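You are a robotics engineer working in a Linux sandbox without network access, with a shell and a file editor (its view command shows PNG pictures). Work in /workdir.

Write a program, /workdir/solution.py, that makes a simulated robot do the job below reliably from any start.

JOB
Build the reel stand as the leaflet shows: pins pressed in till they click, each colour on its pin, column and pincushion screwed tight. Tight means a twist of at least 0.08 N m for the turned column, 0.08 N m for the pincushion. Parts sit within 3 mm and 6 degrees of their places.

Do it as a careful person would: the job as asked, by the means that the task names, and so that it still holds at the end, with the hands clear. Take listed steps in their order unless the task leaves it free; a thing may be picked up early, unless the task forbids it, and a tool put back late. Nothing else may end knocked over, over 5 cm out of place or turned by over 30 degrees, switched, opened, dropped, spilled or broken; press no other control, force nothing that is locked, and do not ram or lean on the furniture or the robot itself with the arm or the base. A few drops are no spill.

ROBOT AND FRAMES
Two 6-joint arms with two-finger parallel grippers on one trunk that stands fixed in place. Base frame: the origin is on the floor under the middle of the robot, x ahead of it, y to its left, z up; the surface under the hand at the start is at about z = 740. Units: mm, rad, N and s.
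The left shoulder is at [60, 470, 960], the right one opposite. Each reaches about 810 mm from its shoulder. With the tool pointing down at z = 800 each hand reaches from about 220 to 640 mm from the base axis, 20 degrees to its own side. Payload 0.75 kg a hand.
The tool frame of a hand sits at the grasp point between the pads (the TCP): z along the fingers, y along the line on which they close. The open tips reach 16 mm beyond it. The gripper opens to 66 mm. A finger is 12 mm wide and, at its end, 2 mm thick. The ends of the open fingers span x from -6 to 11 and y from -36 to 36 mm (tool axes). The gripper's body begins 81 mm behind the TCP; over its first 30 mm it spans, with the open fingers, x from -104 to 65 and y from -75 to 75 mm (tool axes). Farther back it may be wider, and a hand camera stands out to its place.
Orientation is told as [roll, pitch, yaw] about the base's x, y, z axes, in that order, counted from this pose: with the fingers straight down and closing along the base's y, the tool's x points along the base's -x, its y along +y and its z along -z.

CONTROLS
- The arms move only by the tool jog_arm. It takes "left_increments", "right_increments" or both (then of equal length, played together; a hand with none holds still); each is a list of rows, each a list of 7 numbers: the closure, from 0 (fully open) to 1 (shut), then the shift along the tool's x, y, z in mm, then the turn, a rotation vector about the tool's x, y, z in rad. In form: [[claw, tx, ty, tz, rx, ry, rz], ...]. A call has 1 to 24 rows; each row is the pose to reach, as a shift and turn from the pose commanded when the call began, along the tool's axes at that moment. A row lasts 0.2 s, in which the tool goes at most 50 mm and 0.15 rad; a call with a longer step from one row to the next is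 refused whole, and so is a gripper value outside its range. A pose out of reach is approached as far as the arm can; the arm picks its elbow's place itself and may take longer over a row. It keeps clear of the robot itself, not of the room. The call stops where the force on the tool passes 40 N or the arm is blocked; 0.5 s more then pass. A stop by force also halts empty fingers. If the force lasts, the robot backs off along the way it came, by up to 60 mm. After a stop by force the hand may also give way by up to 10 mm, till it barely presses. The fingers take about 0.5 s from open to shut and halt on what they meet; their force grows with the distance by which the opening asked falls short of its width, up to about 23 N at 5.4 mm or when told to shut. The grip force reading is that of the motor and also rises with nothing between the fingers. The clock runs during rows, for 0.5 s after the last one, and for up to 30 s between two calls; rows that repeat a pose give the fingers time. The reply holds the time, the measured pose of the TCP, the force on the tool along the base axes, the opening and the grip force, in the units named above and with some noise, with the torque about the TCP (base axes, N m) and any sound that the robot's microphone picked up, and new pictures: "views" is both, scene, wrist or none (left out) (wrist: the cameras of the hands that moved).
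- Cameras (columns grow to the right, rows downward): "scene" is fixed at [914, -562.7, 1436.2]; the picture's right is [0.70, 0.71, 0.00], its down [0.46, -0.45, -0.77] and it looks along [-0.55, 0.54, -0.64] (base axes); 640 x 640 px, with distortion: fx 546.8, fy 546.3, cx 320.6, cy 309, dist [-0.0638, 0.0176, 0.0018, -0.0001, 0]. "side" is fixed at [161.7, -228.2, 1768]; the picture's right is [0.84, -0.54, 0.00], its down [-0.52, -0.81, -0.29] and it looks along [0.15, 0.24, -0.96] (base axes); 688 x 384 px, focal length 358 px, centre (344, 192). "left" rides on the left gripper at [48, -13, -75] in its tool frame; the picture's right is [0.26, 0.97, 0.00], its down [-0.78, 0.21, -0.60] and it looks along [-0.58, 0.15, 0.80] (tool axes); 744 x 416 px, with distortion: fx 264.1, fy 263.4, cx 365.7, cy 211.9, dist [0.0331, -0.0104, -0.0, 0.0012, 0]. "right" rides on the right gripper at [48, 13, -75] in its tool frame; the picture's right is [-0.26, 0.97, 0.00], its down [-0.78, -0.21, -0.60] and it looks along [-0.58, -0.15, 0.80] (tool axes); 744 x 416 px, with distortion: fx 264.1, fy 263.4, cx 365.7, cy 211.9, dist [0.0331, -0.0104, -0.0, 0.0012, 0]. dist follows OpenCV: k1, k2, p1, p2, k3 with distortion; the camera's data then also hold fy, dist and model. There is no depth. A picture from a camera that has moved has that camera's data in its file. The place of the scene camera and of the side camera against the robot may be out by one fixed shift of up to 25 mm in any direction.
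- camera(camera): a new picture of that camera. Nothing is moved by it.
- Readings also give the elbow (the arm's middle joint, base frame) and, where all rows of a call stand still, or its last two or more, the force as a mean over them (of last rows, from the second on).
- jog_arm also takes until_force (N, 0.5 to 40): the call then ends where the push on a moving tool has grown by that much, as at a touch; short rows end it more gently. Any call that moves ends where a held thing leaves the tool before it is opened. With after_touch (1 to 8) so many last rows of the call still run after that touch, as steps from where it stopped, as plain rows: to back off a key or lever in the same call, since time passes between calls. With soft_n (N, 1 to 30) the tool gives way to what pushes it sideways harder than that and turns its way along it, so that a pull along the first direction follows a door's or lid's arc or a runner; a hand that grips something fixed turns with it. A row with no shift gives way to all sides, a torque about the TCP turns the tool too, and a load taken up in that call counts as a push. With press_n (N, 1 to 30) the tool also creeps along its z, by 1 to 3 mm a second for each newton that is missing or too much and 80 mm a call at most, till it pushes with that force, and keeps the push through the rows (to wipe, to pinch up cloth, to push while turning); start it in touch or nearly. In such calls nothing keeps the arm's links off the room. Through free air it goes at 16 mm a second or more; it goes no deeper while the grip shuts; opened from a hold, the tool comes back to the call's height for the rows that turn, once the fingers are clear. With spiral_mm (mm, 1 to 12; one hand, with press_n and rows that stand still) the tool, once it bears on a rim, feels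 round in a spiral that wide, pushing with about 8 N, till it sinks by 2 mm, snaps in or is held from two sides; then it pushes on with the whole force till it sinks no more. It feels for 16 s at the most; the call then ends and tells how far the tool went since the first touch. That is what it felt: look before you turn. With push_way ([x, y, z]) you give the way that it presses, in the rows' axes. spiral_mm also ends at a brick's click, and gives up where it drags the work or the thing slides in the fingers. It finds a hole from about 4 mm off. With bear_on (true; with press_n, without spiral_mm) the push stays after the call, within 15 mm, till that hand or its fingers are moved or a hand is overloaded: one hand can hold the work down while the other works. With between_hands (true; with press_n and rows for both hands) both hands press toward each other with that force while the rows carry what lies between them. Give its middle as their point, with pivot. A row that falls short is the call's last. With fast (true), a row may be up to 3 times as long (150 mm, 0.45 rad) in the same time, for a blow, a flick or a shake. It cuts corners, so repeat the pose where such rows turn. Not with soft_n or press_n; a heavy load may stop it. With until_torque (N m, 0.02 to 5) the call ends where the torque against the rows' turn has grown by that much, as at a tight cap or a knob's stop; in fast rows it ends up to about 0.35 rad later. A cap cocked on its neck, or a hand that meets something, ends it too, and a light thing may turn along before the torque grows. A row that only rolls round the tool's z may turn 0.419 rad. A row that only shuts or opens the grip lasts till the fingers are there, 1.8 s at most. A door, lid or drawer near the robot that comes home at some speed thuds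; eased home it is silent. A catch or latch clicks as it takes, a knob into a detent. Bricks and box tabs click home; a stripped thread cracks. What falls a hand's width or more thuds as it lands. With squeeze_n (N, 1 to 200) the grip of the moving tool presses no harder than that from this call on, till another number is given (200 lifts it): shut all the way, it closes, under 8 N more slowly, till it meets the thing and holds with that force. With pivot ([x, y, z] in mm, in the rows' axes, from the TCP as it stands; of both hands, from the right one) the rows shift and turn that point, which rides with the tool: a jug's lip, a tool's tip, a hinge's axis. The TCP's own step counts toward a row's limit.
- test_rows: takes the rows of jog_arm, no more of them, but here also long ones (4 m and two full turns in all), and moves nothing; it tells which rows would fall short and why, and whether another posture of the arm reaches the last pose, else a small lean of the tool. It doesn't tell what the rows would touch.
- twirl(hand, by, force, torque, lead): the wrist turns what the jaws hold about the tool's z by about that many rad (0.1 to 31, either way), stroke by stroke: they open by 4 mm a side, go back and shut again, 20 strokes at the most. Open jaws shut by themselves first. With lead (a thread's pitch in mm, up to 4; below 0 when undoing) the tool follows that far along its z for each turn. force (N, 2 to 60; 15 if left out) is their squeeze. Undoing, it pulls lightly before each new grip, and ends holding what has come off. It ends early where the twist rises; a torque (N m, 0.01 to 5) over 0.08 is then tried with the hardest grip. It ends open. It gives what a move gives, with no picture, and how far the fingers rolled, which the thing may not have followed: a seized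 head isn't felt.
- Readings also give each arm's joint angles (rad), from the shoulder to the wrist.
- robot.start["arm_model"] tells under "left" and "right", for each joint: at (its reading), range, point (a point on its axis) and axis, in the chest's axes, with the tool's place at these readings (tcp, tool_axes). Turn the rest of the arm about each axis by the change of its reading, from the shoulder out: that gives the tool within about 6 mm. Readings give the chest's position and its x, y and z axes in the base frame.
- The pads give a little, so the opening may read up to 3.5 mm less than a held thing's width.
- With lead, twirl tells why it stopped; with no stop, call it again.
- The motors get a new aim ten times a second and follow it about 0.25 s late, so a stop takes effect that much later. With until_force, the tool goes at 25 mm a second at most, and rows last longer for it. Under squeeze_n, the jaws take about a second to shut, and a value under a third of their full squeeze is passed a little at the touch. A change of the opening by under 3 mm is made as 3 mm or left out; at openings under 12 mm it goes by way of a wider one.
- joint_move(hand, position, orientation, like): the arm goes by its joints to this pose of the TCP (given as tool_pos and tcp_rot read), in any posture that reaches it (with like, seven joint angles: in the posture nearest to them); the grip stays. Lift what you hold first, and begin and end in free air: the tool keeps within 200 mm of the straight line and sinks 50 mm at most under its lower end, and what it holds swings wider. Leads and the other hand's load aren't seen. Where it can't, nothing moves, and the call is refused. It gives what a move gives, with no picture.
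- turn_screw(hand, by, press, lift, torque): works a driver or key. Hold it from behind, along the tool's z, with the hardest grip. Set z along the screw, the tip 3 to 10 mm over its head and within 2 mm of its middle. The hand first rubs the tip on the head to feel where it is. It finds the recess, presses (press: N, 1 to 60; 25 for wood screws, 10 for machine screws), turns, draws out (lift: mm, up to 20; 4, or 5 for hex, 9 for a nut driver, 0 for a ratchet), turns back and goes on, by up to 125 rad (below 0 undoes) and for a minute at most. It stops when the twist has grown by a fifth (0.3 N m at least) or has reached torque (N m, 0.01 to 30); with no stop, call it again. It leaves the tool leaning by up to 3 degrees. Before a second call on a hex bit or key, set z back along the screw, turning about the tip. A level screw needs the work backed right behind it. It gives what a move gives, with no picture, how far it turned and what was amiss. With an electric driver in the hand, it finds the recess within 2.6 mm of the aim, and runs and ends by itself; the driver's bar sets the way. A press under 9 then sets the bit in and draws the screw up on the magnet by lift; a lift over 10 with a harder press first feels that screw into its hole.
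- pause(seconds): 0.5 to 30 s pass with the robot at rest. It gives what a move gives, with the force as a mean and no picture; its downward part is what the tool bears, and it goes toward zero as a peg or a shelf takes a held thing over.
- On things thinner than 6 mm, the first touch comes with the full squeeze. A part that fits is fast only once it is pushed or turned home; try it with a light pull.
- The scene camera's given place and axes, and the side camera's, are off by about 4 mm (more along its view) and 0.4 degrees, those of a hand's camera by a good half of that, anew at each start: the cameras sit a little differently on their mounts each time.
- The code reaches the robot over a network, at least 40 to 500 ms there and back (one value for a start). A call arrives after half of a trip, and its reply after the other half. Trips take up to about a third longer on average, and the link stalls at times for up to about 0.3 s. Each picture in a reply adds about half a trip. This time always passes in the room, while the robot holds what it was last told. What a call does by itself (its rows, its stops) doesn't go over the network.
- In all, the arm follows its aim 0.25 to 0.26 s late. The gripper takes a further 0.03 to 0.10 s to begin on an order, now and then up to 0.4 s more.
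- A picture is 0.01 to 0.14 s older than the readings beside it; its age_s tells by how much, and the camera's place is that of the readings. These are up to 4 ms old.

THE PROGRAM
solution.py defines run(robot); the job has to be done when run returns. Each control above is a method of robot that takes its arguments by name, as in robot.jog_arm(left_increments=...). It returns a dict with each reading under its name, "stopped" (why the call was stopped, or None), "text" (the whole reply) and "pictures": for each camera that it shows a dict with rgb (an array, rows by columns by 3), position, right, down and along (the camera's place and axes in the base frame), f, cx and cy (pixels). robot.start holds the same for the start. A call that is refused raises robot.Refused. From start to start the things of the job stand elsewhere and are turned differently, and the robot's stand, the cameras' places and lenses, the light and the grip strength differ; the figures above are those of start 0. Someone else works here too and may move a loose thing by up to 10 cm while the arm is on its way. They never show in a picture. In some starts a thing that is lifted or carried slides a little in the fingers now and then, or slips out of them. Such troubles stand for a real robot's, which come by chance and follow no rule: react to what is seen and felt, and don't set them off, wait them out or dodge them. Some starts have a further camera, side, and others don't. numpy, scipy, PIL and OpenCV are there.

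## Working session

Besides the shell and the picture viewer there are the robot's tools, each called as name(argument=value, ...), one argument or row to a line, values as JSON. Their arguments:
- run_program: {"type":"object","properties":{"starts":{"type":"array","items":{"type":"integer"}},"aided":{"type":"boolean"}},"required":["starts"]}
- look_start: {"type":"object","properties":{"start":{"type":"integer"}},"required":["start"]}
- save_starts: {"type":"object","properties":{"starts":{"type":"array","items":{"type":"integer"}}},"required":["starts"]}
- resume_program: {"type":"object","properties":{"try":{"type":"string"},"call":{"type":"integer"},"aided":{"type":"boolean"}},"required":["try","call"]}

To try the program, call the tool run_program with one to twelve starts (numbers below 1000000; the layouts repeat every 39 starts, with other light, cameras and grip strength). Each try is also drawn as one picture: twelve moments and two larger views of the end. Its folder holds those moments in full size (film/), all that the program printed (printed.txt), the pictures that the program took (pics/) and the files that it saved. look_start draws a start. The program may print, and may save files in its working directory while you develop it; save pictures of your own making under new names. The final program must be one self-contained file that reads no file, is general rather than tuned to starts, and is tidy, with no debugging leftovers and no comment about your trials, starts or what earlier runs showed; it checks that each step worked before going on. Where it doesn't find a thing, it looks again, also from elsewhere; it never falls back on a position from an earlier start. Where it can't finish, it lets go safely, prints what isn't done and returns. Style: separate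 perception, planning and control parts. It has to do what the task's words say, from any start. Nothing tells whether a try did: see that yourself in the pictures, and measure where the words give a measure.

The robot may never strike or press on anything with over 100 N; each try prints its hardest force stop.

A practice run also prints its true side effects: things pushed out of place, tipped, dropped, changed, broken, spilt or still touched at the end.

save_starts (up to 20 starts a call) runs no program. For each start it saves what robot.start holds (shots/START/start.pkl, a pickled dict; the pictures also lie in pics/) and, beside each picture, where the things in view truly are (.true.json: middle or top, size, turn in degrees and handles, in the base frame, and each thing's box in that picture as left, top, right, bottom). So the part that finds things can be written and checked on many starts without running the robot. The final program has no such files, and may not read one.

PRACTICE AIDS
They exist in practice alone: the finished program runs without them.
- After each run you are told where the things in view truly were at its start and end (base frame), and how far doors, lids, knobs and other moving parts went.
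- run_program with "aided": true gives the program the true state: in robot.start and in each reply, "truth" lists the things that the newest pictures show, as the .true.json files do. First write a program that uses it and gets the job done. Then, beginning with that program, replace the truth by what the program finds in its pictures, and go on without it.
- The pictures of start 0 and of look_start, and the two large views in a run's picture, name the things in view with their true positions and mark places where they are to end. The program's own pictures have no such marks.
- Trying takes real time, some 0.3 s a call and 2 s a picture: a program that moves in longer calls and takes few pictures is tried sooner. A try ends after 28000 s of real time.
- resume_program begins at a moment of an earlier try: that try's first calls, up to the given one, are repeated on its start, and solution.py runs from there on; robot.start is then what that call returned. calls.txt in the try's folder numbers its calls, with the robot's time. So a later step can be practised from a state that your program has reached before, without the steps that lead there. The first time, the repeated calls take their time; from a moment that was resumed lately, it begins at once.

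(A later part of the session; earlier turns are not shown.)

```bash
cd /workdir && cat src/e_control.py
```

```text
# ====================================================================================== CONTROL

STIFFNESS = 1000 * np.array([60, 250, 200, 45, 75, 7])      # of the joints, N mm to the radian
ROWS_A_CALL, SHIFT_A_ROW, TURN_A_ROW = 24, 28., .11
STILL = np.zeros(6)


def eased(count):
    """Shares of a way, row by row, that begin and end gently."""
    steps = np.minimum(np.minimum(np.arange(count) / 2 + .4, (np.arange(count)[::-1] + .6) ** 1.5 / 5), 1)
    return np.cumsum(steps) / steps.sum()


def rows_between(a, b):
    """How many rows it takes from one pose to the other at full pace."""
    twist = twist_between(a, b)
    return max(norm(twist[:3]) / SHIFT_A_ROW, norm(twist[3:]) / TURN_A_ROW)


class Arm:
    """Moves one arm so that its soft joints come to rest where they are wanted.

    q is the posture as read, wanted the one last asked for, and aim what the motors are told for it.
    troubled lists the postures in which the present step has gone wrong. The listener is told of each
    catch that is heard, and where the pads then are.
    """

    def __init__(self, robot, name, board, listener):
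        self.robot, self.name, self.side, start = robot, name, 1 if name == 'right' else -1, robot.start
        chest = pose(np.transpose(start['chest axes']), start['chest position'])
        self.shoulder = chest @ shift(*start['arm_model'][name]['point'][1])
        self.calibration = Calibration(inv(board) @ self.shoulder, self.side)
        self.parked = inverse(pose(DOWN, (260, 40 * self.side, 40)))
        self.claw, self.load, self.in_hand, self.troubled = 0., None, None, []
        self.trim, self.arrivals, self.listener = np.zeros(6), 0, listener
        self._read(start)
        self.aim = self.wanted = self.q

    def _read(self, reply):
        R = Rotation.from_euler('xyz', reply[self.name + '_tcp_rot']).as_matrix() @ DOWN
        self.reply, self.opening = reply, reply[self.name + '_opening']
        rough = np.delete(reply[self.name + '_joint angles'], 2) * (self.side, 1, 1, self.side, 1, self.side)
        fine = inverse(inv(self.shoulder) @ pose(R, reply[self.name + '_tool_pos']))
        self.q = fine if np.abs(fine - rough).max() < .02 else rough
        for sound in re.findall('snap|click|pop', str(reply.get('heard'))):
            self.listener(sound, carry(self.tool, PAD))

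    @property
    def tool(self):
        return self.calibration.tool(self.q)

    @property
    def wanted_tool(self):
        return self.calibration.tool(self.wanted)

    @property
    def lag(self):
        """How far the pads are above where they are wanted."""
        return (self.tool - self.wanted_tool)[2] @ np.r_[PAD, 1]

    @property
    def squeeze(self):
        return self.reply[self.name + '_grasp_force']

    @property
    def twist(self):
        """The torque, in N m, that resists a clockwise turn about the vertical."""
        return self.reply[self.name + '_ft_torque'][2]

    def call(self, control, **arguments):
        try:
            self._read(getattr(self.robot, control)(**arguments))
        except self.robot.Refused as refusal:
            raise Trouble(f'the {self.name} arm refused: {refusal}')

    def aim_for(self, q, way=STILL):
        """The aim that brings each joint to rest at q after moving up (1), down (-1) or not at all (0)."""
        reach = norm(forward(q)[0][:2, 3]) / 1000
        sag, friction = [0, .042 * reach, .006, 0, .002, 0], [.004, .024 * reach, .004, .001, .002, .003]
        return q - sag + way * friction + self.trim

    def set_posture(self, q):
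        """Goes to q by the robot's own planning, which also tells what pose is commanded."""
        T = self.shoulder @ forward(self.aim_for(q))[0]
        self.call('joint_move', hand=self.name, position=T[:3, 3].tolist(),
                  orientation=Rotation.from_matrix(T[:3, :3] @ DOWN).as_euler('xyz').tolist())
        self.wanted, self.aim = q, self.aim_for(q)

    def send(self, aims, claws=None, look=False, **options):
        """Plays the joint aims, a row each, or more where one is too far from the last."""
        rows, before = [], self.aim
        for aim, claw in zip(aims, [self.claw] * len(aims) if claws is None else claws):
            count = int(rows_between(forward(before)[0], forward(aim)[0]) / 1.3) + 1
            rows += [(claw, between) for between in np.linspace(before, aim, count + 1)[1:]]
            before = aim
        while rows:
            now, rows = rows[:ROWS_A_CALL], rows[ROWS_A_CALL:]
            steps = [(claw, inv(forward(self.aim)[0]) @ forward(aim)[0]) for claw, aim in now]
            steps = [np.r_[claw, T[:3, 3], rotvec(T[:3, :3])].tolist() for claw, T in steps]
            self.call('jog_arm', **{self.name + '_increments': steps}, views='wrist' if look and not rows else 'none',
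                      **options)
            self.claw, self.aim = now[-1]
            if self.reply['stopped'] or 'out of reach' in self.reply['text']:
                self.aim = self.wanted = self.q
                raise Trouble(f'the {self.name} arm was stopped: {self.reply["stopped"] or "out of reach"}')

    def follow(self, path, look=False):
        """Moves through the postures of path, taking up each joint's play before it turns back."""
        path = np.vstack([self.wanted, path])
        ways = np.sign(np.diff(path, axis=0)) * (np.abs(np.diff(path, axis=0)) > 1e-5)
        ways[:, np.ptp(path, axis=0) < 1e-3] = 0
        self.wanted = path[-1]
        self.send([self.aim_for(q, way) for q, way in zip(path, [ways[0], *ways])], look=look)

    def travel(self, corners, look=False):
        """Moves briskly through the given postures."""
        self.trim, self.arrivals, self.wanted = np.zeros(6), 0, self.q
        corners = [self.q, *corners]
        dense = np.vstack([np.linspace(p, q, 12) for p, q in zip(corners, corners[1:])])
        poses = [forward(q)[0] for q in dense]
        rows = np.r_[0, np.cumsum([rows_between(a, b) + 1e-9 for a, b in zip(poses, poses[1:])])]
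        at = eased(int(rows[-1]) + 4) * rows[-1]
        self.follow(np.transpose([np.interp(at, rows, joint) for joint in dense.T]), look)

    def line(self, tool, pace):
        """Postures on the straight line to this tool pose, about pace mm apart."""
        start = self.wanted_tool
        twist = twist_between(start, tool)
        count = int(max(norm(twist[:3]) / pace, norm(twist[3:]) / .06)) + 3
        return self.checked(self.calibration.joints(np.array([nudge(start, share * twist) for share in eased(count)])))

    def around(self, axis, tool, angles, heights):
        """Postures that carry this tool pose round the vertical through the point axis."""
        path = self.calibration.joints(np.array([shift(*axis + UP * z) @ spin(angle) @ shift(*-axis) @ tool
                                                 for angle, z in zip(angles, heights)]))
        return self.checked(path)

    def checked(self, path):
        if not np.isfinite(path).all() or np.abs(np.diff(np.vstack([self.wanted, path]), axis=0)).max() > .6:
            raise Trouble(f'the {self.name} arm cannot reach there')
        return path

    def glide(self, tool, look=False, pace=10.):
        self.follow(self.line(tool, pace), look)

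    def lower(self, step, expected=False):
        """Goes down by step; tells whether the hand then bears on something, which takes less to tell
        where a touch is expected."""
        lag = self.lag
        self.glide(shift(z=-step) @ self.wanted_tool, pace=2.5)
        return self.lag > 5.5 or self.lag - lag > 2 and (expected or self.lag > 2.6)

    def approach(self, tool, back, look=False):
        """Comes slowly to a tool pose in free air, from that pose shifted by back. Every joint arrives
        from the same side each time, so what it misses by is made up for from then on."""
        end, lead_in = self.calibration.joints(tool), self.line(shift(*back) @ tool, 14)
        way = lead_in[-1] - end
        way = np.where(np.abs(way) < .006, .006, way)
        self.follow(np.vstack([lead_in[:-2], end + np.outer((1, .6, .3, .12, 0), way)]), look)
        self.arrivals += 1
        self.trim = self.trim - np.clip(self.q - end, -.015, .015) * max(1 / (self.arrivals + .3), .3)

    def hold(self, opening=None, look=False, **options):
        """Stays where it is while the fingers go to this opening."""
        claw = self.claw if opening is None else 1 - opening / FULL_OPENING
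        self.send([self.aim] * 2, [claw, claw], look, **options)

    def push(self, force, look=False):
        """Stays in the wanted posture while the pads push with this force."""
        torques = self.calibration.jacobian(self.wanted, carry(self.wanted_tool, PAD))[:3].T @ force
        aim = self.aim_for(self.wanted) + torques / STIFFNESS
        self.send([(self.aim + aim) / 2, aim, aim, aim], look=look)

    def relax(self, opening=None):
        """Stops pushing on what the hand touches, then takes the fingers to this opening."""
        self.wanted = self.q
        aim, claw = self.aim_for(self.q), self.claw if opening is None else 1 - opening / FULL_OPENING
        self.send([aim] * 4, [self.claw] * 2 + [claw] * 2)

    def retreat(self, way):
        """Backs out along the way, as far as the arm reaches, and makes sure of what is commanded."""
        self.wanted = self.q
        for share in (1, .6, .3):
            if np.isfinite(self.calibration.joints(shift(*share * way) @ self.tool)).all():
                self.glide(shift(*share * way) @ self.tool, pace=8)
                break
        self.set_posture(self.wanted)
```

```bash
cd /workdir && sed -n 255,300p src/f_job.py; cat src/a_basics.py
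```

```text
        arm.glide(shift(z=36) @ arm.wanted_tool, look=True)
        self.see_load(arm)

    # ----- putting down

    def see_load(self, arm, swayed=False):
        """Takes in the hand's newest picture, and how the load now sits in the fingers."""
        if not self.grips(arm, arm.load):
            raise Trouble(f'the {arm.load.name} slipped out')
        picture, _ = self.scene.see(arm)
        track_load(picture, self.scene.known(), arm.load, swayed)
        arm.in_hand = inv(picture.fingers.T) @ arm.load.T

    @staticmethod
    def miss(arm, place):
        """How far the load's underside is from its seat."""
        return (arm.tool @ arm.in_hand)[:3, 3] - place.T[:3, 3]

    @staticmethod
    def tool_over(arm, place, offset):
        """The tool pose, nearest to the present one, that has the load at this offset from its entry."""
        T = shift(*offset + UP * place.entry) @ place.T
        return nearest_equal(arm.load, T, arm.tool @ arm.in_hand) @ inv(arm.in_hand)

    def plan_put(self, arm, place):
        return Station(arm.load, place, [arm], self.obstacles(arm.load), .3, arm.in_hand).check().best()

    def line_up(self, arm, place, offset):
        """Brings the load to just over its place, aside by the offset."""
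        for k in range(5):
            arm.approach(self.tool_over(arm, place, offset + 3 * UP), 13 * UP, look=k == 0)
            if k == 0:
                self.see_load(arm)
            if norm((self.miss(arm, place) - offset)[:2]) < .55 * place.capture ** .7 * max(1, k - 1):
                break

    def sink(self, arm, place):
        """Lowers the load till something bears it, or till it can slide down the rest of the way; gives
        how far from its seat it then is. Once it has entered, a little rubbing does not stop it."""
        while True:
            before = self.miss(arm, place)
            free_run = 4 < before[2] < place.entry - 4.5 and not place.screwed and arm.lag < 2
            step = np.clip(before[2] - 2.5, 3, 9) if free_run else 3
            if place.slides:
                step = np.clip(before[2] - place.entry + place.depth, 1.5, 3)
            borne = arm.lower(step, expected=before[2] < 1.5)
"""Builds the reel stand with two arms.

The parts of the program: models (shapes of the parts, the hand and the arm), perception (fits the
models to pictures), planning (grips, routes and paths), control (moves the arms) and the job.

Lengths are in mm. Poses are 4x4 matrices in the board frame: its origin lies on the mat under the
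middle of the stand's base, x points away from the robot, y to the robot's left and z up.
"""
import itertools
import re
from collections import Counter, namedtuple
from functools import partial

import cv2
import numpy as np
from numpy.linalg import inv
from scipy.sparse.csgraph import shortest_path
from scipy.spatial import ConvexHull
from scipy.spatial.transform import Rotation

cv2.setNumThreads(1)
UP = np.array([0., 0., 1.])
EYE = np.eye(3)


class Trouble(Exception):
    """A step did not work out."""


def rot(vector):
    return cv2.Rodrigues(np.asarray(vector, float))[0]


def rotvec(R):
    return Rotation.from_matrix(R).as_rotvec()


def norm(v):
    return np.linalg.norm(v, axis=-1)


def unit(v):
    return v / np.maximum(norm(v), 1e-12)[..., None]


def skew(v):
    return np.cross(EYE, v)


def pose(R=EYE, p=(0, 0, 0)):
    T = np.eye(4)
    T[:3, :3], T[:3, 3] = R, p
    return T


def shift(x=0., y=0., z=0.):
    return pose(p=(x, y, z))


def spin(angle):
    return pose(rot(UP * angle))


def carry(T, points):
    return np.asarray(points, float) @ T[:3, :3].T + T[:3, 3]


def nudge(T, twist):
    """T shifted by twist[:3] and turned about its own origin by twist[3:]."""
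    return pose(rot(twist[3:]) @ T[:3, :3], T[:3, 3] + twist[:3])


def twist_between(start, end):
    return np.r_[end[:3, 3] - start[:3, 3], rotvec(end[:3, :3] @ start[:3, :3].T)]


def swing(a, b):
    """The least rotation that takes the unit vector a to b."""
    axis = np.cross(a, b)
    return rot(unit(axis) * np.arctan2(norm(axis), a @ b))


def spread(shifts, turns, axes=EYE, pivot=(0, 0, 0)):
    """Covariance of a twist, from its deviations along and about the axes through a pivot."""
    A = np.block([[axes, skew(np.asarray(pivot, float)) @ axes], [np.zeros((3, 3)), axes]])
    A = A * np.r_[np.broadcast_to(shifts, 3), np.broadcast_to(turns, 3)]
    return A @ A.T
```

```bash
cd /workdir && sed -n 1,420p src/c_perception.py
```

```text
# =================================================================================== PERCEPTION

OPPONENTS = np.array([[.25, .35, .2], [1., -1., 0], [.5, .5, -1.]], np.float32).T
PROFILE_STEP, PROFILE_HALF = .5, 10     # profiles across an edge: pixels a sample, samples a side
COLOUR_CAP = .33                        # colours farther apart than this are simply different


def hue(rgb):
    """Colour features that change little with the light."""
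    logs = np.log(np.maximum(rgb, 0) + 10)
    return np.stack([logs[..., 0] - logs[..., 1], logs[..., 2] - logs[..., 1], .22 * logs[..., 1]], -1)


def tones(rgb):
    return rgb @ OPPONENTS


def colour_gap(a, b):
    return np.minimum(norm(a - b), COLOUR_CAP)


def mirrored(rays, normals, place):
    """The colours of dull steel at this place: it shows the ceiling or the ground, and is tinted by the ground."""
    level = floor_at(place)
    ground = np.array(COLOURS['oak' if level > 0 else 'table' if level < 0 else 'mat'])
    skyward = .5 + .5 * np.tanh(2.5 * (rays[:, 2:] - 2 * (rays * normals).sum(1)[:, None] * normals[:, 2:]) + .2)
    return skyward * (105 + .5 * ground) + (1 - skyward) * (18 + .62 * ground)


class Picture:
    """An undistorted picture with its camera's pose T; blind marks pixels that show nothing of use."""

    def __init__(self, shot):
        self.f, self.centre = shot['f'], np.array([shot['cx'], shot['cy']])
        self.size = np.array(shot['rgb'].shape[1::-1])
        ideal = np.array([[self.f, 0, shot['cx']], [0, self.f, shot['cy']], [0, 0, 1]])
        lens = ideal.copy()
        lens[1, 1] = shot.get('fy', self.f)
        u, v = cv2.initUndistortRectifyMap(lens, np.array(shot.get('dist', np.zeros(5)), float), None, ideal,
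                                           tuple(self.size), cv2.CV_32FC1)
        self.rgb = cv2.remap(shot['rgb'].astype(np.float32), u, v, cv2.INTER_CUBIC, borderMode=cv2.BORDER_REPLICATE)
        self.blind = (u < 2) | (v < 2) | (u > self.size[0] - 3) | (v > self.size[1] - 3)
        axes = Rotation.from_matrix(np.c_[shot['right'], shot['down'], shot['along']]).as_matrix()
        self.T, self.smooth = pose(axes, shot['position']), self.blurred(.7)

    @property
    def eye(self):
        return self.T[:3, 3]

    def pixels(self, local):
        return local[..., :2] / np.maximum(local[..., 2:], 2) * self.f + self.centre

    def project(self, points):
        return self.pixels(carry(inv(self.T), points))

    def rays(self, uv):
        return unit(np.concatenate([(uv - self.centre) / self.f, np.ones(uv.shape[:-1] + (1,))], -1)) @ self.T[:3, :3].T

    def shows(self, uv, border=3):
        inside = ((uv > border) & (uv < self.size - 1 - border)).all(-1)
        at = np.where(inside[..., None], uv, 0).round().astype(int)
        return inside & ~self.blind[at[..., 1], at[..., 0]]

    def sample(self, uv, image=None):
        uv = uv.astype(np.float32)
        return cv2.remap(self.rgb if image is None else image, uv[..., 0], uv[..., 1], cv2.INTER_LINEAR,
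                         borderMode=cv2.BORDER_REPLICATE)

    def grid(self, step, low=(0, 0), high=None):
        high = self.size if high is None else high
        return np.dstack(np.meshgrid(np.arange(low[0], high[0], step), np.arange(low[1], high[1], step)))

    def render(self, bodies, uv):
        """Depth, index of the body and colour that the models give at these pixels."""
        shape, rays = uv.shape[:-1], self.rays(uv.reshape(-1, 2))
        depth, who = np.full(len(rays), np.inf), np.full(len(rays), -1)
        colour = np.tile(np.array(COLOURS['room'], float), (len(rays), 1))
        for i, body in enumerate(bodies):
            R = body.T[:3, :3]
            eye = (self.eye - body.T[:3, 3]) @ R
            for solid in body.solids:
                to_centre = R @ (solid.centre - eye)
                beyond = to_centre @ to_centre - solid.radius ** 2
                k = np.flatnonzero(rays @ to_centre > (np.sqrt(beyond) if beyond > 0 else -np.inf))
                if len(k):
                    far, normal, paint = solid.cast(eye, rays[k] @ R)
                    nearer = far < depth[k]
                    k, normal, paint = k[nearer], normal[nearer] @ R.T, paint[nearer]
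                    colour[k] = paint * (.62 + .38 * np.maximum(normal[:, 2:], -.3))
                    if (paint < 0).any():
                        colour[k] = np.where(paint < 0, mirrored(rays[k], normal, body.T[:3, 3]), colour[k])
                    depth[k], who[k] = far[nearer], i
        return depth.reshape(shape), who.reshape(shape), colour.reshape(shape + (3,))

    def open_to(self, points, bodies):
        """Which of the points the picture shows with none of the bodies well in front of them."""
        uv = self.project(points)
        return self.shows(uv) & (self.render(bodies, uv)[0] > norm(points - self.eye) - 25)

    def balance(self, bodies):
        """Scales the colours so that the mat and the table come out as in the models."""
        uv = self.grid(9)
        depth, who, colour = self.render(bodies, uv)
        place = self.eye + self.rays(uv) * np.minimum(depth, 1e4)[..., None]
        floor = (who == 0) & self.shows(uv) & (place[..., 0] < 140) & (np.abs(place[..., 1]) < 440)
        mat = floor & (place[..., 2] > -1)
        use = mat if mat.sum() > 60 else floor
        if use.sum() > 20:
            self.rgb *= np.median(colour[use] / np.maximum(self.sample(uv)[use], 1), axis=0).astype(np.float32)
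            self.smooth = self.blurred(.7)

    def outline(self, points, margin):
        """The pixels within margin of the points' convex outline."""
        mask = np.zeros(self.blind.shape, np.uint8)
        cv2.fillConvexPoly(mask, cv2.convexHull(self.project(points).round().astype(np.int32)), 1)
        return cv2.dilate(mask, cv2.getStructuringElement(cv2.MORPH_ELLIPSE, (2 * margin + 1,) * 2)) > 0

    def hide(self, fingers, load=None):
        """Makes the picture blind to the fingers, but not to the top of a slim load between them."""
        hidden = np.any([self.outline(carry(fingers.T, hull.corners), 4) for hull in fingers.solids], axis=0)
        if load and load.slim:
            hidden &= ~self.outline(carry(load.T, load.skin[load.skin[:, 2] > load.height - 1]), 6)
        self.blind |= hidden

    def blurred(self, sigma):
        return tones(cv2.GaussianBlur(self.rgb, (0, 0), sigma))


class Edges:
    """Points on the edges that the wanted bodies should show, each with the colour profile across it."""

    def __init__(self, picture, bodies, wanted=None, pitch=5):
        found = [(np.zeros((0, 3)), np.zeros((0, 3)), np.zeros(0, int))]
        for i, body in enumerate(bodies):
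            local = inv(picture.T) @ body.T
            for solid in body.solids if wanted is None or body in wanted else []:
                centre = carry(local, solid.centre)
                if (np.abs(centre[:2]) - 1.8 * solid.radius < .55 * centre[2] * picture.size / picture.f).all():
                    points, tangents = solid.edges(inv(local)[:3, 3], pitch / picture.f)
                    found.append((carry(local, points), tangents @ local[:3, :3].T, np.full(len(points), i)))
        points, tangents, who = (np.concatenate(column) for column in zip(*found))
        uv = picture.pixels(points)
        across = unit(tangents[:, :2] * points[:, 2:] - points[:, :2] * tangents[:, 2:])[:, ::-1] * [1, -1]
        k = np.flatnonzero((points[:, 2] > 15) & picture.shows(uv, 6))
        depth, _, colour = picture.render(bodies, uv[k, None] + across[k, None] * np.array([[-.2], [.2]]))
        far = norm(points[k])
        k = k[(np.abs(depth.min(1) - far) < .012 * far + 1) & (norm(tones(colour[:, 0] - colour[:, 1])) > 10)]
        self.points, self.who, self.uv, self.across = points[k], who[k], uv[k], across[k]
        at = (np.arange(2 * PROFILE_HALF) - PROFILE_HALF + .5) * PROFILE_STEP
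        between = (at[1:] + at[:-1]) / 2
        blur = np.exp(-.5 * ((between[:, None] - between) / 1.3) ** 2) * PROFILE_STEP / (1.3 * np.sqrt(2 * np.pi))
        colour = picture.render(bodies, self.uv[:, None] + self.across[:, None] * at[:, None])[2]
        self.profile = blur @ np.diff(tones(colour), axis=1)
        self.window = np.exp(-.5 * (between / 2.2) ** 2)

    def search(self, picture, reach):
        """Finds the places across each edge, within reach pixels, that look like its profile."""
        n = int(reach / PROFILE_STEP)
        at = (np.arange(2 * (PROFILE_HALF + n)) - PROFILE_HALF - n + .5) * PROFILE_STEP
        line, along = self.uv[:, None] + self.across[:, None] * at[:, None], self.across[:, None, ::-1] * [-1, 1]
        seen = np.diff(sum(picture.sample(line + k * along, picture.smooth) for k in (-1.3, 0, 1.3)) / 3, axis=1)
        slide = np.lib.stride_tricks.sliding_window_view
        weighted = (self.profile * self.window[:, None]).astype(np.float32)
        cross = np.einsum('ndci,nic->nd', slide(seen, len(self.window), axis=1), weighted)
        expected = (weighted * self.profile).sum((1, 2))[:, None]
        present = slide((seen ** 2).sum(2), len(self.window), axis=1) @ self.window
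        score = cross / np.sqrt(expected * (present + .02 * expected + 3) + 1e-9)
        score *= np.minimum(1, (6 * expected / np.maximum(present, 1e-6)) ** .25)
        a, b, c = score[:, :-2], score[:, 1:-1], score[:, 2:]
        peak = (b > a) & (b >= c) & (b > .45)
        fine = np.where(peak, .5 * (a - c) / np.minimum(a - 2 * b + c, -1e-6), 0)
        self.peak_at, self.peak = (np.arange(1 - n, n) + fine) * PROFILE_STEP, np.where(peak, (b - .45) / .55, 0)
        self.trust = np.clip(np.sqrt(expected[:, 0]) / 7, .15, 1)

    def match(self, offsets, width):
        """For each edge the best place near its offset, and how good it is."""
        merit = self.peak * np.exp(-.5 * ((self.peak_at - offsets[:, None]) / width) ** 2)
        return self.peak_at[np.arange(len(merit)), merit.argmax(1)], merit.max(1)

    def jacobian(self, picture, origin):
        """How far each edge moves across itself for a twist about origin."""
        depth = self.points[:, 2:]
        rate = np.c_[self.across, -(self.across * self.points[:, :2]).sum(1) / depth[:, 0]] * picture.f / depth
        rate = rate @ picture.T[:3, :3].T
        return np.c_[rate, np.cross(carry(picture.T, self.points) - origin, rate)]


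Fit = namedtuple('Fit', 'quality camera_cov covs counts qualities')


def fit(picture, bodies, camera_cov=None, free=None, riders=(), wanted=None, reaches=(8, 4, 2.5), holders=None):
    """Moves the camera and the free bodies (a dict of covariances) till the models' edges lie on the
    picture's. The riders move with the camera, and the bodies in the dict holders with their holders."""
    free, holders = free or {}, holders or {}
    covs = [np.eye(6) * 1e-12 if camera_cov is None else camera_cov] + list(free.values())
    blocks = [slice(6 * i, 6 * i + 6) for i in range(len(covs))]
    prior, moved = np.zeros((6 * len(covs),) * 2), np.zeros(6 * len(covs))
    for block, cov in zip(blocks, covs):
        prior[block, block] = inv(cov)
    groups = [[leader] + [body for body in bodies if leader in (holders.get(body), holders.get(holders.get(body)))]
              for leader in free]
    for reach in reaches:
        edges = Edges(picture, bodies, wanted)
        if not len(edges.uv):
            return Fit(0., covs[0], free, dict.fromkeys(bodies, 0), dict.fromkeys(bodies, 0.))
        edges.search(picture, reach)
        of = {body: edges.who == i for i, body in enumerate(bodies)}
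        standing = ~np.isin(edges.who, [bodies.index(body) for body in riders])
        J = np.hstack([-edges.jacobian(picture, picture.eye) * standing[:, None]] +
                      [edges.jacobian(picture, group[0].T[:3, 3]) * sum(of[body] for body in group)[:, None]
                       for group in groups])
        step = np.zeros(len(moved))
        for width in np.geomspace(reach, max(.9, reach / 5), 8):
            offsets, merit = edges.match(J @ step, width)
            weight = merit * edges.trust / max(1, width / 1.5) ** 2
            information = J.T @ (J * weight[:, None]) + prior
            step = np.linalg.solve(information, J.T @ (weight * offsets) - prior @ moved)
        moved += step
        for block, group in zip(blocks[1:], groups):
            motion = nudge(group[0].T, step[block]) @ inv(group[0].T)
            for body in group:
                body.T = motion @ body.T
        before, picture.T = picture.T, nudge(picture.T, step[:6])
        for body in riders:
            body.T = picture.T @ inv(before) @ body.T
    good = np.clip((edges.match(J @ step, 1.2)[1] - .1) / .4, 0, 1) * edges.trust
    cov, counts = inv(information), {body: edges.trust[k].sum() for body, k in of.items()}
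    return Fit(good.sum() / edges.trust.sum(), cov[:6, :6], {body: cov[b, b] for b, body in zip(blocks[1:], free)},
               counts, {body: good[k].sum() / max(counts[body], 1e-9) for body, k in of.items()})


def likely_camera_poses(picture, bodies, span, count=3):
    """Turns the camera about itself by up to span radians; gives the poses where the edges agree best."""
    edges = Edges(picture, bodies, pitch=9)
    jump = edges.profile.sum(1)
    k = norm(jump) > 15
    if k.sum() < 10:
        return [picture.T]
    points, across, jump, image = edges.points[k], edges.across[k], unit(jump[k]), picture.blurred(2.8)
    angles, turns, scores = np.arange(-span, span + 1e-6, 4 / picture.f), [], []
    for roll in np.linspace(-.6 * span, .6 * span, 9):
        R = Rotation.from_rotvec([(a, b, roll) for a in angles for b in angles]).as_matrix()
        uv = picture.pixels(points @ R.transpose(0, 2, 1))
        seen = picture.sample(uv + 3 * across, image) - picture.sample(uv - 3 * across, image)
        agree = np.maximum((seen * jump).sum(2), 0) ** 2 / ((seen ** 2).sum(2) + 60)
        scores.append((agree * picture.shows(uv)).mean(1))
        turns.append(R)
    turns, scores, poses = np.concatenate(turns), np.concatenate(scores), []
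    for _ in range(count):
        best = turns[scores.argmax()]
        poses.append(picture.T @ pose(best.T))
        scores[norm(turns[:, 2] - best[2]) < 12 / picture.f] = 0
    return poses


def orient(picture, bodies, camera_cov, span):
    """Finds a roughly known camera's pose from the bodies in its picture."""
    results = []
    for T in likely_camera_poses(picture, bodies, span):
        picture.T = T
        results.append((fit(picture, bodies, camera_cov, reaches=(14, 8, 4)).quality, picture.T))
    quality, picture.T = max(results, key=lambda result: result[0])
    return quality


def blueness(picture, points):
    """How blue the picture is at these points, and where it is bright enough to tell."""
    uv = picture.project(points)
    rgb = picture.sample(uv, cv2.GaussianBlur(picture.rgb, (0, 0), 1))
    usable = picture.shows(uv) & (rgb.max(-1) > .45 * np.percentile(picture.rgb.max(2), 80))
    return np.log((rgb[..., 2] + 10) / (rgb[..., 0] + 10)), usable


def plane(xs, ys, z):
    return np.stack(np.broadcast_arrays(xs[:, None], ys, z), -1).astype(float)


def best_placing(votes, points, pattern, size):
    """The pose on the plane of points at which pattern(x, y) agrees best with the votes."""
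    cell, results = points[1, 0, 0] - points[0, 0, 0], []
    window = plane(*(np.arange(-(half // cell), half // cell + 1) * cell for half in size), 0)
    for yaw in np.arange(-.26, .261, .02):
        x, y, _ = np.moveaxis(carry(spin(-yaw), window), -1, 0)
        score = cv2.filter2D(np.float32(votes), -1, pattern(x, y), borderType=cv2.BORDER_CONSTANT)
        results.append((score.max(), shift(*points.reshape(-1, 3)[score.argmax()]) @ spin(yaw)))
    return max(results, key=lambda result: result[0])[1]


def find_mat(picture):
    """The board frame in the robot's base frame, roughly, from the outline of the blue mat."""
    def mat(x, y):
        outside = np.maximum(np.maximum(MAT_X[0] - x, x - MAT_X[1]), np.abs(y) - MAT_Y[1])
        return np.where((outside < 0) & (np.maximum(np.abs(x), np.abs(y)) > 70), 1., -1. * (outside < 35))

    points = plane(np.arange(0, 1000, 5), np.arange(-900, 900, 5), TABLE_TOP + MAT_THICKNESS)
    blue, usable = blueness(picture, points)
    votes = np.clip((blue - np.percentile(blue[usable], (10, 95)).mean()) / .15, -1, 1) * usable
    return best_placing(votes, points, mat, (280, 460))


def find_easel(pictures):
    """The easel's pose, from where the leaflet's white margin meets the table."""
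    def foot(x, y):
        return np.sign(x) * (np.abs(x) < 14) * np.where(np.abs(y) < EASEL_HALF_WIDTH, 1., -1. * (x > 0))

    points, votes = plane(np.arange(MAT_X[1] + 6, 400, 3), np.arange(-500, 500, 3), -MAT_THICKNESS), 0
    for picture in pictures:
        blue, usable = blueness(picture, points)
        votes = votes + np.clip((blue + .1) / .12, -1, 1) * usable
    return shift(z=MAT_THICKNESS) @ best_placing(votes, points, foot, (75, EASEL_HALF_WIDTH + 30))


def find_board(picture, bodies):
    """The board frame in the robot's base frame and how well the bodies fit. Puts the fixed camera's
    picture into the board frame."""
    given = picture.T
    picture.T = inv(find_mat(picture)) @ given
    orient(picture, bodies, spread(15, .02), .03)
    picture.balance(bodies)
    quality = fit(picture, bodies, spread(5, .01)).quality
    T = given @ inv(picture.T)
    return shift(*T[:2, 3], TABLE_TOP + MAT_THICKNESS) @ spin(np.arctan2(T[1, 0], T[0, 0])), quality


def measure_mount(picture, mount, opening):
    """The hand camera's pose in the frame of the fingers, from the fingers' outlines."""
    grey, share = cv2.GaussianBlur(picture.rgb.mean(2), (0, 0), .7), np.linspace(0, 1, 16)[:, None]
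    lines = np.array([(a + share * (b - a) + (0, opening / 2, 0)) * (1, side, 1)
                      for side in (1, -1) for a, b in FINGER_LINES])
    cores = np.repeat([(4, side * (opening / 2 + 2), -10) for side in (1, -1)], 3, axis=0)
    prior, twist = inv(spread(2.2, .002)), np.zeros(6)

    def project(twist, points):
        return picture.pixels(carry(inv(nudge(mount, twist)), points))

    for reach in (22, 14, 8, 5, 3, 2, 2):
        uv = project(twist, lines)
        outward = unit(uv[:, -1] - uv[:, 0])[:, ::-1] * [1, -1]
        outward *= np.sign(((uv.mean(1) - project(twist, cores)) * outward).sum(1))[:, None]
        outward, uv, at = np.repeat(outward, len(share), 0), uv.reshape(-1, 2), np.arange(-reach - 2, reach + 2.1, .5)
        seen = picture.sample(uv[:, None] + outward[:, None] * at[:, None], grey)
        rise = seen[:, 4:-2] - seen[:, 2:-4]
        score = rise * (seen[:, :-6] < .55 * seen[:, 6:]) * (seen[:, :-6] < .45 * np.percentile(grey, 85))
        i, j = np.arange(len(uv)), np.clip(score.argmax(1), 1, rise.shape[1] - 2)
        a, b, c = rise[i, j - 1], rise[i, j], rise[i, j + 1]
        offset = at[3:-3][j] + .5 * np.clip(.5 * (a - c) / np.minimum(a - 2 * b + c, -1e-6), -1, 1)
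        weight = (score[i, j] > 4) * picture.shows(uv, 5) / (1 + (3 * offset / reach) ** 2) ** 2
        weight *= np.repeat([1, 1, .3] * 2, len(share))
        J = np.array([((project(twist + 1e-4 * e, lines).reshape(-1, 2) - uv) * outward).sum(1) * 1e4
                      for e in np.eye(6)]).T
        twist = twist + np.linalg.solve(J.T @ (J * weight[:, None]) + prior, J.T @ (weight * offset) - prior @ twist)
    return nudge(mount, twist), weight.sum() / (4.6 * len(share))


class Calibration:
    """Where an arm's fingers truly are for its joint readings, learnt from its camera's pictures.

    A Kalman filter holds the joints' offsets (6), the shoulder's shift (3), a lasting twist of the
    tool (6) and a twist that holds only near the latest posture (6).
    """
    LASTING = np.r_[[.02] * 3, [.06] * 3, 15, 15, 3, [1] * 3, [.002] * 3]
    LOCAL = np.r_[[.7] * 3, [.004] * 3]

    def __init__(self, shoulder, side):
        self.nominal_shoulder, self.mount, self.last = shoulder, camera_mount(side), None
        self.x, self.cov = np.zeros(21), np.diag(np.r_[self.LASTING, self.LOCAL] ** 2)

    @property
    def offsets(self):
        return self.x[:6]

    @property
    def shoulder(self):
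        return shift(*self.x[6:9]) @ self.nominal_shoulder

    @property
    def tool_twist(self):
        return nudge(pose(), self.x[9:15] + self.x[15:])

    def tool(self, q):
        return self.shoulder @ forward(q + self.offsets)[0] @ self.tool_twist

    def joints(self, T):
        return inverse(inv(self.shoulder) @ T @ inv(self.tool_twist)) - self.offsets

    def jacobian(self, q, point):
        """The twist about point for each joint's turn."""
        _, axes, points = forward(q + self.offsets)
        axes = axes @ self.shoulder[:3, :3].T
        return np.c_[np.cross(axes, point - carry(self.shoulder, points)), axes].T

    def _camera(self, q):
        tool = self.tool(q)
        camera, R = tool @ self.mount, tool[:3, :3]
        by_tool = np.block([[R, skew(tool[:3, 3] - camera[:3, 3]) @ R], [np.zeros((3, 3)), R]])
        return camera, np.hstack([self.jacobian(q, camera[:3, 3]), np.eye(6, 3), by_tool, by_tool])

    def predict(self, q):
        """The camera's pose and its covariance."""
        kept = np.ones(21)
        kept[15:] = 0 if self.last is None else .9 * np.exp(-norm(q - self.last) / .6)
        self.x, self.last = self.x * kept, q
        self.cov = self.cov * np.outer(kept, kept) + np.diag(np.r_[self.LASTING ** 2 * 1e-5,
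                                                                   self.LOCAL ** 2 * (1 - kept[15:] ** 2)])
        camera, H = self._camera(q)
        return camera, H @ self.cov @ H.T

    def correct(self, q, camera, camera_cov):
        """Takes in the camera's pose as fitted under the predicted covariance."""
        start = self.x
        for _ in range(3):
            expected, H = self._camera(q)
            S = H @ self.cov @ H.T
            gain = np.linalg.solve(S, H @ self.cov).T
            self.x = start + gain @ (twist_between(expected, camera) + H @ (self.x - start))
        self.cov = self.cov - .95 * gain @ (S - camera_cov) @ gain.T


def likeness(picture, others, part, slack=0.):
    """How much better the picture is explained with the part than without: in pixels, and as a share
```

```bash
cd /workdir && sed -n 420,770p src/c_perception.py
```

```text
    """How much better the picture is explained with the part than without: in pixels, and as a share
    of the most that could be expected. The part may first slide by up to slack mm to where that is
    most. None where it is mostly out of sight."""
    uv, scale = picture.project(carry(part.T, part.skin)), norm(part.middle - picture.eye) / picture.f
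    if picture.shows(uv).mean() < .35:
        return None
    step = max(1., np.ptp(uv, axis=0).max() / 40)
    n, rim = int(slack / scale / step), 5
    uv = picture.grid(step, uv.min(0) - (n + rim) * step, uv.max(0) + (n + rim + 1) * step)
    (_, who, with_part), (_, behind, without) = picture.render(others + [part], uv), picture.render(others, uv)
    shown, seen, without = picture.shows(uv), hue(picture.sample(uv)), hue(without)
    covered, middle = np.uint8(who == len(others)), np.pad(np.ones(np.subtract(who.shape, 2 * n), bool), n)
    inside = np.nonzero(covered & middle)
    around = np.nonzero((cv2.dilate(covered, np.ones((9, 9))) > cv2.dilate(covered, np.ones((5, 5)))) & middle)
    if shown[inside].sum() < 12:
        return None
    offsets = np.unique(np.linspace(-n, n, 13).round().astype(int))
    slides, with_part = np.array(list(itertools.product(offsets, offsets))), hue(with_part[inside])
    k = inside[0] + slides[:, 1:], inside[1] + slides[:, :1]
    unexplained = np.where(behind < 0, COLOUR_CAP / 2, colour_gap(seen, without))
    gains = ((unexplained[k] - colour_gap(seen[k], with_part)) * shown[k]).sum(1)
    best = gains.argmax()
    ray = picture.rays(picture.project(part.middle) + slides[best] * step)
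    if n and ray[2] < -.3:
        part.T = shift(*(picture.eye + ray * (part.middle - picture.eye)[2] / ray[2] - part.middle)) @ part.T
    most = (np.maximum(colour_gap(without[k][best], with_part), .08) * shown[k][best]).sum()
    k = around[0] + slides[best, 1], around[1] + slides[best, 0]
    spilt = (colour_gap(seen[k], np.median(with_part, axis=0)) < unexplained[k] - .05) & shown[k]
    alone = np.clip(1.6 - 2.2 * spilt.sum() / max(shown[k].sum(), 1), 0, 1)
    return alone * gains[best] * step ** 2 / COLOUR_CAP, alone * gains[best] / max(most, 1.)


def colour_match(part, picture, others):
    """At every other pixel: the models' depth, and how much more it looks like the part than like them."""
    seen, (depth, behind, known) = hue(picture.rgb[::2, ::2]), picture.render(others, picture.grid(2))
    lathe, known = part.solids[0], np.float32(hue(known))
    areas = norm(lathe.steps) * (lathe.profile[:-1, 0] + lathe.profile[1:, 0]) * (1.2 + lathe.normals[:, 1])
    paint = hue(.9 * np.array(max(lathe.colours, key=lambda colour: areas[(lathe.colours == colour).all(1)].sum())))
    unexplained = np.where(behind < 0, COLOUR_CAP / 2, colour_gap(seen, known))
    if part.shiny:
        paint = known * (.35, .35, 0) + np.maximum(seen, known) * (0, 0, 1)
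        unexplained *= 2 * (norm(cv2.morphologyEx(known, cv2.MORPH_GRADIENT, np.ones((3, 3)))) < .1) * (behind == 0)
    match = np.clip(unexplained - (1 + part.shiny) * colour_gap(seen, paint), 0, COLOUR_CAP)
    return np.float32(np.minimum(depth, 1e4)), np.float32(match)


def colour_spots(part, pictures, others, count):
    """The places on the table that stand out by the part's main colour, as (score, spot), the best first.
    A shiny part stands out only by what looks upward."""
    standing = [part.height - 1] if part.shiny else np.array([.25, .5, .75]) * min(part.height, 80)
    layers = [standing] + ([[part.radius + 2]] if part.can_lie else [])
    radius = 6. if part.shiny else max(part.radius, 5)
    floor = plane(np.arange(-270, 260, 2), np.arange(-600, 600, 2), 0)
    floor[..., 2] = floor_at(floor)
    x, y = np.mgrid[-45:46, -45:46] * 2
    ring = np.abs(np.hypot(x, y) - 1.3 * radius - 16) < 5
    rings = [ring & (a * x + b * y > np.abs(b * x + a * y)) for a, b in ((1, 0), (-1, 0), (0, 1), (0, -1))]
    kernels = [np.hypot(x, y) < .85 * radius] + (rings if part.shiny else [ring])
    disc, *rings = (np.float32(kernel / kernel.sum()) for kernel in kernels)
    total, weights = np.zeros((2, len(layers)) + floor.shape[:2])
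    for picture in pictures:
        depth, match = colour_match(part, picture, others)
        for i, heights in enumerate(layers):
            gain = shown = 0
            for height in heights:
                uv, far = picture.project(floor + UP * height), norm(floor + UP * height - picture.eye)
                free = picture.shows(uv) & (picture.sample(uv).max(2) > 30) & (picture.sample(uv / 2, depth) > far - 15)
                share = np.float32(free) / len(heights)
                gain, shown = gain + picture.sample(uv / 2, match) * share / COLOUR_CAP, shown + share
            weight = cv2.filter2D(shown, -1, disc) ** 2 * picture.f / far
            around = np.max([cv2.filter2D(gain, -1, ring) for ring in rings], axis=0)
            total[i] += weight * (cv2.filter2D(gain, -1, disc) - 2 * around)
            weights[i] += weight
    off_mat = np.maximum(np.maximum(MAT_X[0] - floor[..., 0], floor[..., 0] - MAT_X[1]), abs(floor[..., 1]) - MAT_Y[1])
    score, spots = (total / (weights + .6)).max(0) * np.interp(off_mat, (35, 70), (1, .5)), []
    for other in others:
        if isinstance(other, Part):
            score[norm((floor - other.middle)[..., :2]) < other.radius + radius] = 0
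    while len(spots) < count and score.max() > .04:
        spots.append((score.max(), floor.reshape(-1, 3)[score.argmax()] * (1, 1, 0)))
        score[norm((floor - spots[-1][1])[..., :2]) < radius + 15] = 0
    return spots


def resting_poses(part, spot):
    """The ways in which the part could rest with its middle over spot, as (pose, covariance)."""
    floor, half = float(floor_at(spot)), UP * part.height / 2
    edges = [(spot[0] - MAT_X[0], (-1, 0, 0)), (MAT_X[1] - spot[0], (1, 0, 0)),
             (spot[1] - MAT_Y[0], (0, -1, 0)), (MAT_Y[1] - spot[1], (0, 1, 0))]
    inside, outward = min(edges)
    near_edge = abs(inside) < part.radius + 10
    stands = [(EYE, level, spread((5, 5, .3), (.004, .004, .3))) for level in
              ((0., -MAT_THICKNESS) if near_edge else (floor,))]
    if near_edge:
        lean = np.arctan(1.3 * MAT_THICKNESS / (2 * part.radius))
        stands.append((rot(np.cross(UP, outward) * lean), part.radius * np.sin(lean) - MAT_THICKNESS,
                       spread((5, 5, 1.5), (.1, .1, .3), pivot=half)))
    for R, level, cov in stands:
        yield pose(R, spot * (1, 1, 0) - R @ half * (1, 1, 0) + UP * level), cov
    if part.can_lie:
        for yaw in np.arange(0, np.pi if part.two_way else 2 * np.pi, np.pi / 8):
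            R = rot(UP * yaw) @ rot((0, np.pi / 2, 0))
            cov = spread((5, 5, .4), (.01, .04, .25), rot(UP * yaw), R @ half)
            yield pose(R, spot * (1, 1, 0) - R @ half + UP * (floor + part.radius)), cov


def misfit(part):
    """How far the part is from resting on the mat or the table, in mm."""
    skin = carry(part.T, part.skin)
    sunk, afloat = (floor_at(skin, -2) - skin[:, 2]).max(), (skin[:, 2] - floor_at(skin, 2)).min()
    overhanging = part.T[2, 2] > .998 and part.T[2, 3] > floor_at(part.middle, 2) + 3
    return max(sunk, afloat, 6. * overhanging)


def best_turn(picture, part, others):
    """A keyed part's pose, turned about its axis to where the picture shows its pegs: their colours tell
    where they stand, and their outlines which is which."""
    start, bare, scores = part.T, Body(part.name, part.solids[:1], part.T), 0
    turns = np.array([start @ spin(angle) for angle in np.radians(np.arange(0, 360, 2))])
    for peg in part.solids[1:]:
        axis = peg.at + np.outer(np.linspace(peg.profile[0, 1] + 3, peg.profile[-1, 1] - 1, 8), UP)
        points = axis @ turns[:, :3, :3].transpose(0, 2, 1) + turns[:, None, :3, 3]
        uv = picture.project(points)
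        depth, _, behind = picture.render(others + [bare], uv)
        seen, shown = hue(picture.sample(uv)), picture.shows(uv) & (depth > norm(points - picture.eye) - 2)
        scores += ((colour_gap(seen, hue(behind)) - colour_gap(seen, hue(.85 * peg.colours[0]))) * shown).sum(1)
    trials = []
    for i in (scores.argmax() + np.arange(4) * len(turns) // 4) % len(turns):
        part.T = turns[i]
        result = fit(picture, others + [part], free={part: spread(.1, (.001, .001, .05))}, wanted=[part], reaches=(3,))
        trials.append(((result.qualities[part] - .35) * result.counts[part] + 5 * scores[i], part.T))
    part.T = start
    return max(trials, key=lambda trial: trial[0])[1]


def settle(part, picture, others, spot, witnesses=()):
    """The resting pose near spot that explains the picture best, and further pictures too, as
    (share, pose, covariance)."""
    near = [body for body in others if not isinstance(body, Part) or norm(body.middle - spot) < 160]

    def fitted(picture, T, cov, reaches):
        part.T = T
        return fit(picture, near + [part], free={part: cov}, wanted=[part], reaches=reaches).qualities[part], part.T

    def refined(T, cov):
        if part.keyed:
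            fitted(picture, T, cov, (12, 6))
            T = best_turn(picture, part, near)
        quality, T = fitted(picture, T, cov, (6, 4, 2.5))
        pixels, share = likeness(picture, near, part) or (0, 0)
        odds = np.exp(-(misfit(part) / 6) ** 2) * (1 if T[2, 2] > .7 else .8)
        votes = [quality, quality] + [fitted(other, T, spread(2, .03), (3,))[0] for other in witnesses]
        return odds * max(pixels, 0) ** .5 * (.1 + np.mean(votes)), (share + quality) / 2, T, cov

    ranked = []
    for part.T, cov in resting_poses(part, spot):
        seen = likeness(picture, near, part, 14)
        if seen:
            ranked.append((seen[0] + 1e6 * (part.T[2, 2] > .7), part.T, cov))
    results = [refined(T, cov) for _, T, cov in sorted(ranked, key=lambda entry: -entry[0])[:7]]
    if part.shiny:
        results += [refined(part.flipped(T), cov) for _, _, T, cov in results if T[2, 2] < .7]
    return max(results, key=lambda result: result[0])[1:] if results else (0., None, None)


def brass_share(picture, pin, others):
    """How much of a pin's length in sight looks like brass, which mirrors anything but blue; else None."""
    points = carry(pin.T, np.outer(np.linspace(.3, .95, 14) * pin.height, UP))
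    shown = picture.open_to(points, others)
    return (hue(picture.sample(picture.project(points)[None])[0])[shown, 1] < -.35).mean() if shown.sum() > 3 else None


def support(picture, part, others):
    """How well the picture's colours bear a part out at its pose, up to 1; None if it is out of sight.
    On the stand a shiny part mirrors the wood round it, so there its outline counts as well."""
    if part.slim:
        share = brass_share(picture, part, others)
        return share and .8 * share
    T, outline = part.T, 0
    if part.shiny and T[2, 3] > BOSS_TOP:
        play = spread((.5, .5, .2), .01)
        outline = fit(picture, others + [part], free={part: play}, wanted=[part], reaches=(3,)).qualities[part] - .1
        part.T = T
    seen = picture.open_to(carry(T, part.skin[::5]), others).mean() > .6 and likeness(picture, others, part, 7)
    part.T = T
    return np.clip(seen[1] + outline, -.3, .8) if seen else None


def agreement(part, pictures, others):
    """How well the pictures that show its place bear the part out there, as a mean share."""
    total, weights = 0., .3
    for picture in pictures:
        share, weight = support(picture, part, others), np.sqrt(picture.f / norm(part.middle - picture.eye))
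        if share is not None:
            total, weights = total + weight * share, weights + weight
    return total / weights


def clearest(pictures, part, spot, others):
    """The picture that shows a part at this spot best, and up to two more that show it well."""
    around = spot + np.array([(a, b, c) for a in (-1, 1) for b in (-1, 1) for c in (0, 1)]) * part.radius
    clarity = {p: p.open_to(around, others).mean() ** 3 * p.f / norm(spot - p.eye) for p in pictures}
    ranked = sorted(pictures, key=clarity.get, reverse=True)
    return ranked[:1] + [picture for picture in ranked[1:3] if clarity[picture] > .3]


def search(part, pictures, others, count=3):
    """Looks for a loose part anywhere in the pictures; gives the share and the pose at the best place."""
    best = (0., None)
    for score, spot in colour_spots(part, pictures, others, count):
        picture, *witnesses = clearest(pictures, part, spot, others)
        share, part.T, _ = settle(part, picture, others, spot, witnesses)
        if part.T is not None:
            share = (share + agreement(part, pictures, others) + 2 * score) / 4
            best = max(best, (share, part.T), key=lambda result: result[0])
        if best[0] > .36:
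            break
    return best


def refit(picture, bodies, part, guesses, margin):
    """Moves the part to the best of the guesses, given as (pose, covariance), if that fits the picture's
    edges better than its present pose by the margin; tells whether it did."""
    def trial(T, cov, reaches):
        part.T = T
        result = fit(picture, bodies, free={part: cov}, wanted=[part], reaches=reaches)
        return result.qualities[part], result.counts[part], part.T

    start = part.T
    quality, count, _ = trial(start, spread((.1, .1, .3), .003), (2.5,))
    trials = [trial(T, cov, (4, 2.5)) for T, cov in guesses]
    best, T = max(((q * min(1, n / (.6 * count + 1)), T) for q, n, T in trials), key=lambda result: result[0])
    part.T = T if best > quality + margin else start
    return best > quality + margin


def track_load(picture, bodies, load, swayed):
    """Moves a held part to where the picture shows it, if that is clearly elsewhere: it may have slid
    down in the fingers or, once it has touched something, swayed between the pads. For a pin these two
    look much alike, and after a touch the sway is far the likelier."""
    pad, across = carry(picture.fingers.T, PAD), picture.fingers.T[:3, 1]
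    down = unit(across * across[2] - UP)
    axes, bodies = np.c_[np.cross(across, down), across, down], bodies + [picture.fingers]

    def guess(slide, angle, play, sway):
        T = shift(*pad + slide * down) @ pose(rot(across * angle)) @ shift(*-pad) @ load.T
        return T, spread((.1, .1, play), (.003, sway, .003), axes, pad - T[:3, 3])

    angles = np.linspace(-.24, .24, 7) if swayed else []
    if swayed and load.slim and refit(picture, bodies, load, [guess(0, angle, .15, .04) for angle in angles], .1):
        return
    slides = np.arange(0 if load.slim else -3, load.height - load.grip_height + 12, 3)
    guesses = [guess(slide, 0, 1.5, .003) for slide in slides]
    if not load.slim:
        guesses += [guess(slide, angle, 1.5, .04) for slide in (-3, 0) for angle in angles]
    refit(picture, bodies, load, guesses, .18 if swayed else .12)


def is_perched(picture, bodies, part, entry):
    """Whether a part that should be on its seat is clearly higher up; if so, it is moved there."""
    seat, play = part.T, spread((.5, .5, 1.2), (.08, .08, .01), pivot=UP * part.height / 2)
    refit(picture, bodies, part, [(shift(z=height) @ seat, play) for height in np.arange(6, entry + 3, 3)], .2)
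    if (part.T - seat)[2, 3] < 5.5:
        part.T = seat
    return part.T is not seat


def find_lean(picture, bodies, pin):
    """Moves a pin that is loose in its hole to where it leans, if it clearly does."""
    leans = [pose(rot((.06 * np.cos(a), .06 * np.sin(a), 0))) for a in np.arange(8) * np.pi / 4]
    refit(picture, bodies, pin, [(pin.T @ lean, spread((.05, .05, .3), .015)) for lean in leans], .2)


class Scene:
    """All that is known of the things on the table. holders tells what each built-in part sits on."""
    BASE_PLAY = spread((.7, .7, .05), (.0005, .0005, .006))
    TIER_PLAY = spread((.25, .25, .1), (.002, .002, .02))

    def __init__(self):
        self.board, self.base, self.easel = make_board(), make_base(), make_easel()
        self.pins = [make_pin(f'pin {k + 1}') for k in range(len(HOLDERS))]
        self.reels = {colour: make_reel(colour) for colour in (*LARGE_REELS, *SMALL_REELS)}
        self.column, self.tier, self.thimble, self.cushion = make_column(), make_tier(), make_thimble(), make_cushion()
        self.parts = [*self.pins, self.tier, self.cushion, self.column, *self.reels.values(), self.thimble]
        self.holders = {}

    def known(self, *but):
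        bodies = [self.board, self.base, self.easel, *self.parts]
        return [body for body in bodies if body.T is not None and body not in but]

    @property
    def tier_turn(self):
        """How far the tier is turned from the base."""
        local = inv(self.base.T) @ self.tier.T
        return np.arctan2(local[1, 0], local[0, 0])

    @property
    def turntable(self):
        """The tier and all that it carries."""
        return [self.tier] + [part for part, holder in self.holders.items() if holder is self.tier]

    def turn_tier(self, angle):
        """Notes that the tier sits on the column at this turn."""
        motion = self.base.T @ shift(z=TIER_SEAT) @ spin(angle) @ inv(self.tier.T)
        for body in self.turntable:
            body.T = motion @ body.T

    def find_turn(self, picture):
        """The tier turns at a touch: tries it at other turns too, and keeps one that fits clearly better."""
        start, changes, trials = self.tier_turn, [0, -.11, .11, -.22, .22], []
        if self.turntable == [self.tier]:
            changes.append(twist_between(self.tier.T, best_turn(picture, self.tier, self.known(self.tier)))[5])
        for change in changes:
            self.turn_tier(start + change)
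            result = fit(picture, self.known() + [picture.fingers], free={self.tier: spread(.1, (.001, .001, .05))},
                         wanted=self.turntable, reaches=(6, 3), holders=self.holders)
            score = (result.quality - .35) * sum(result.counts.values())
            trials.append((score - 15, self.tier_turn) if change else (score, start))
        self.turn_tier(max(trials)[1])

    def see(self, arm, free=None):
        """Takes in the hand's newest picture: corrects the arm's calibration, the stand and the free
        parts (a dict of covariances). Gives the picture and the fit."""
        picture, calibration = Picture(arm.reply['pictures'][arm.name]), arm.calibration
        picture.T, cov = calibration.predict(arm.q)
        riders = [make_fingers(arm.opening + (1.2 if arm.claw == 1 else 0), arm.tool)]
        if arm.load:
            arm.load.T = arm.tool @ arm.in_hand
            riders.append(arm.load)
        picture.hide(*riders)
        free = {self.base: self.BASE_PLAY, **(free or {})}
        if self.tier in self.holders:
            self.turn_tier(self.tier_turn)
            free.setdefault(self.tier, self.TIER_PLAY)
        landmarks = [self.board, *free, *(part for part in self.holders if part not in (self.thimble, self.cushion))]
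        doubt = np.sqrt(np.trace(cov[3:, 3:]))
        if doubt > .035:
            orient(picture, [self.board, self.base], cov, min(2 * doubt, .2))
        picture.balance(self.known())
        result = fit(picture, self.known() + riders[:1], cov, free, riders, landmarks, holders=self.holders)
        if result.quality > .3:
            calibration.correct(arm.q, picture.T, result.camera_cov)
        for body in free:
            body.cov = result.covs[body]
        picture.fingers = riders[0]
        if self.tier in self.holders and result.counts[self.tier] > 10:
            self.find_turn(picture)
        return picture, result
```

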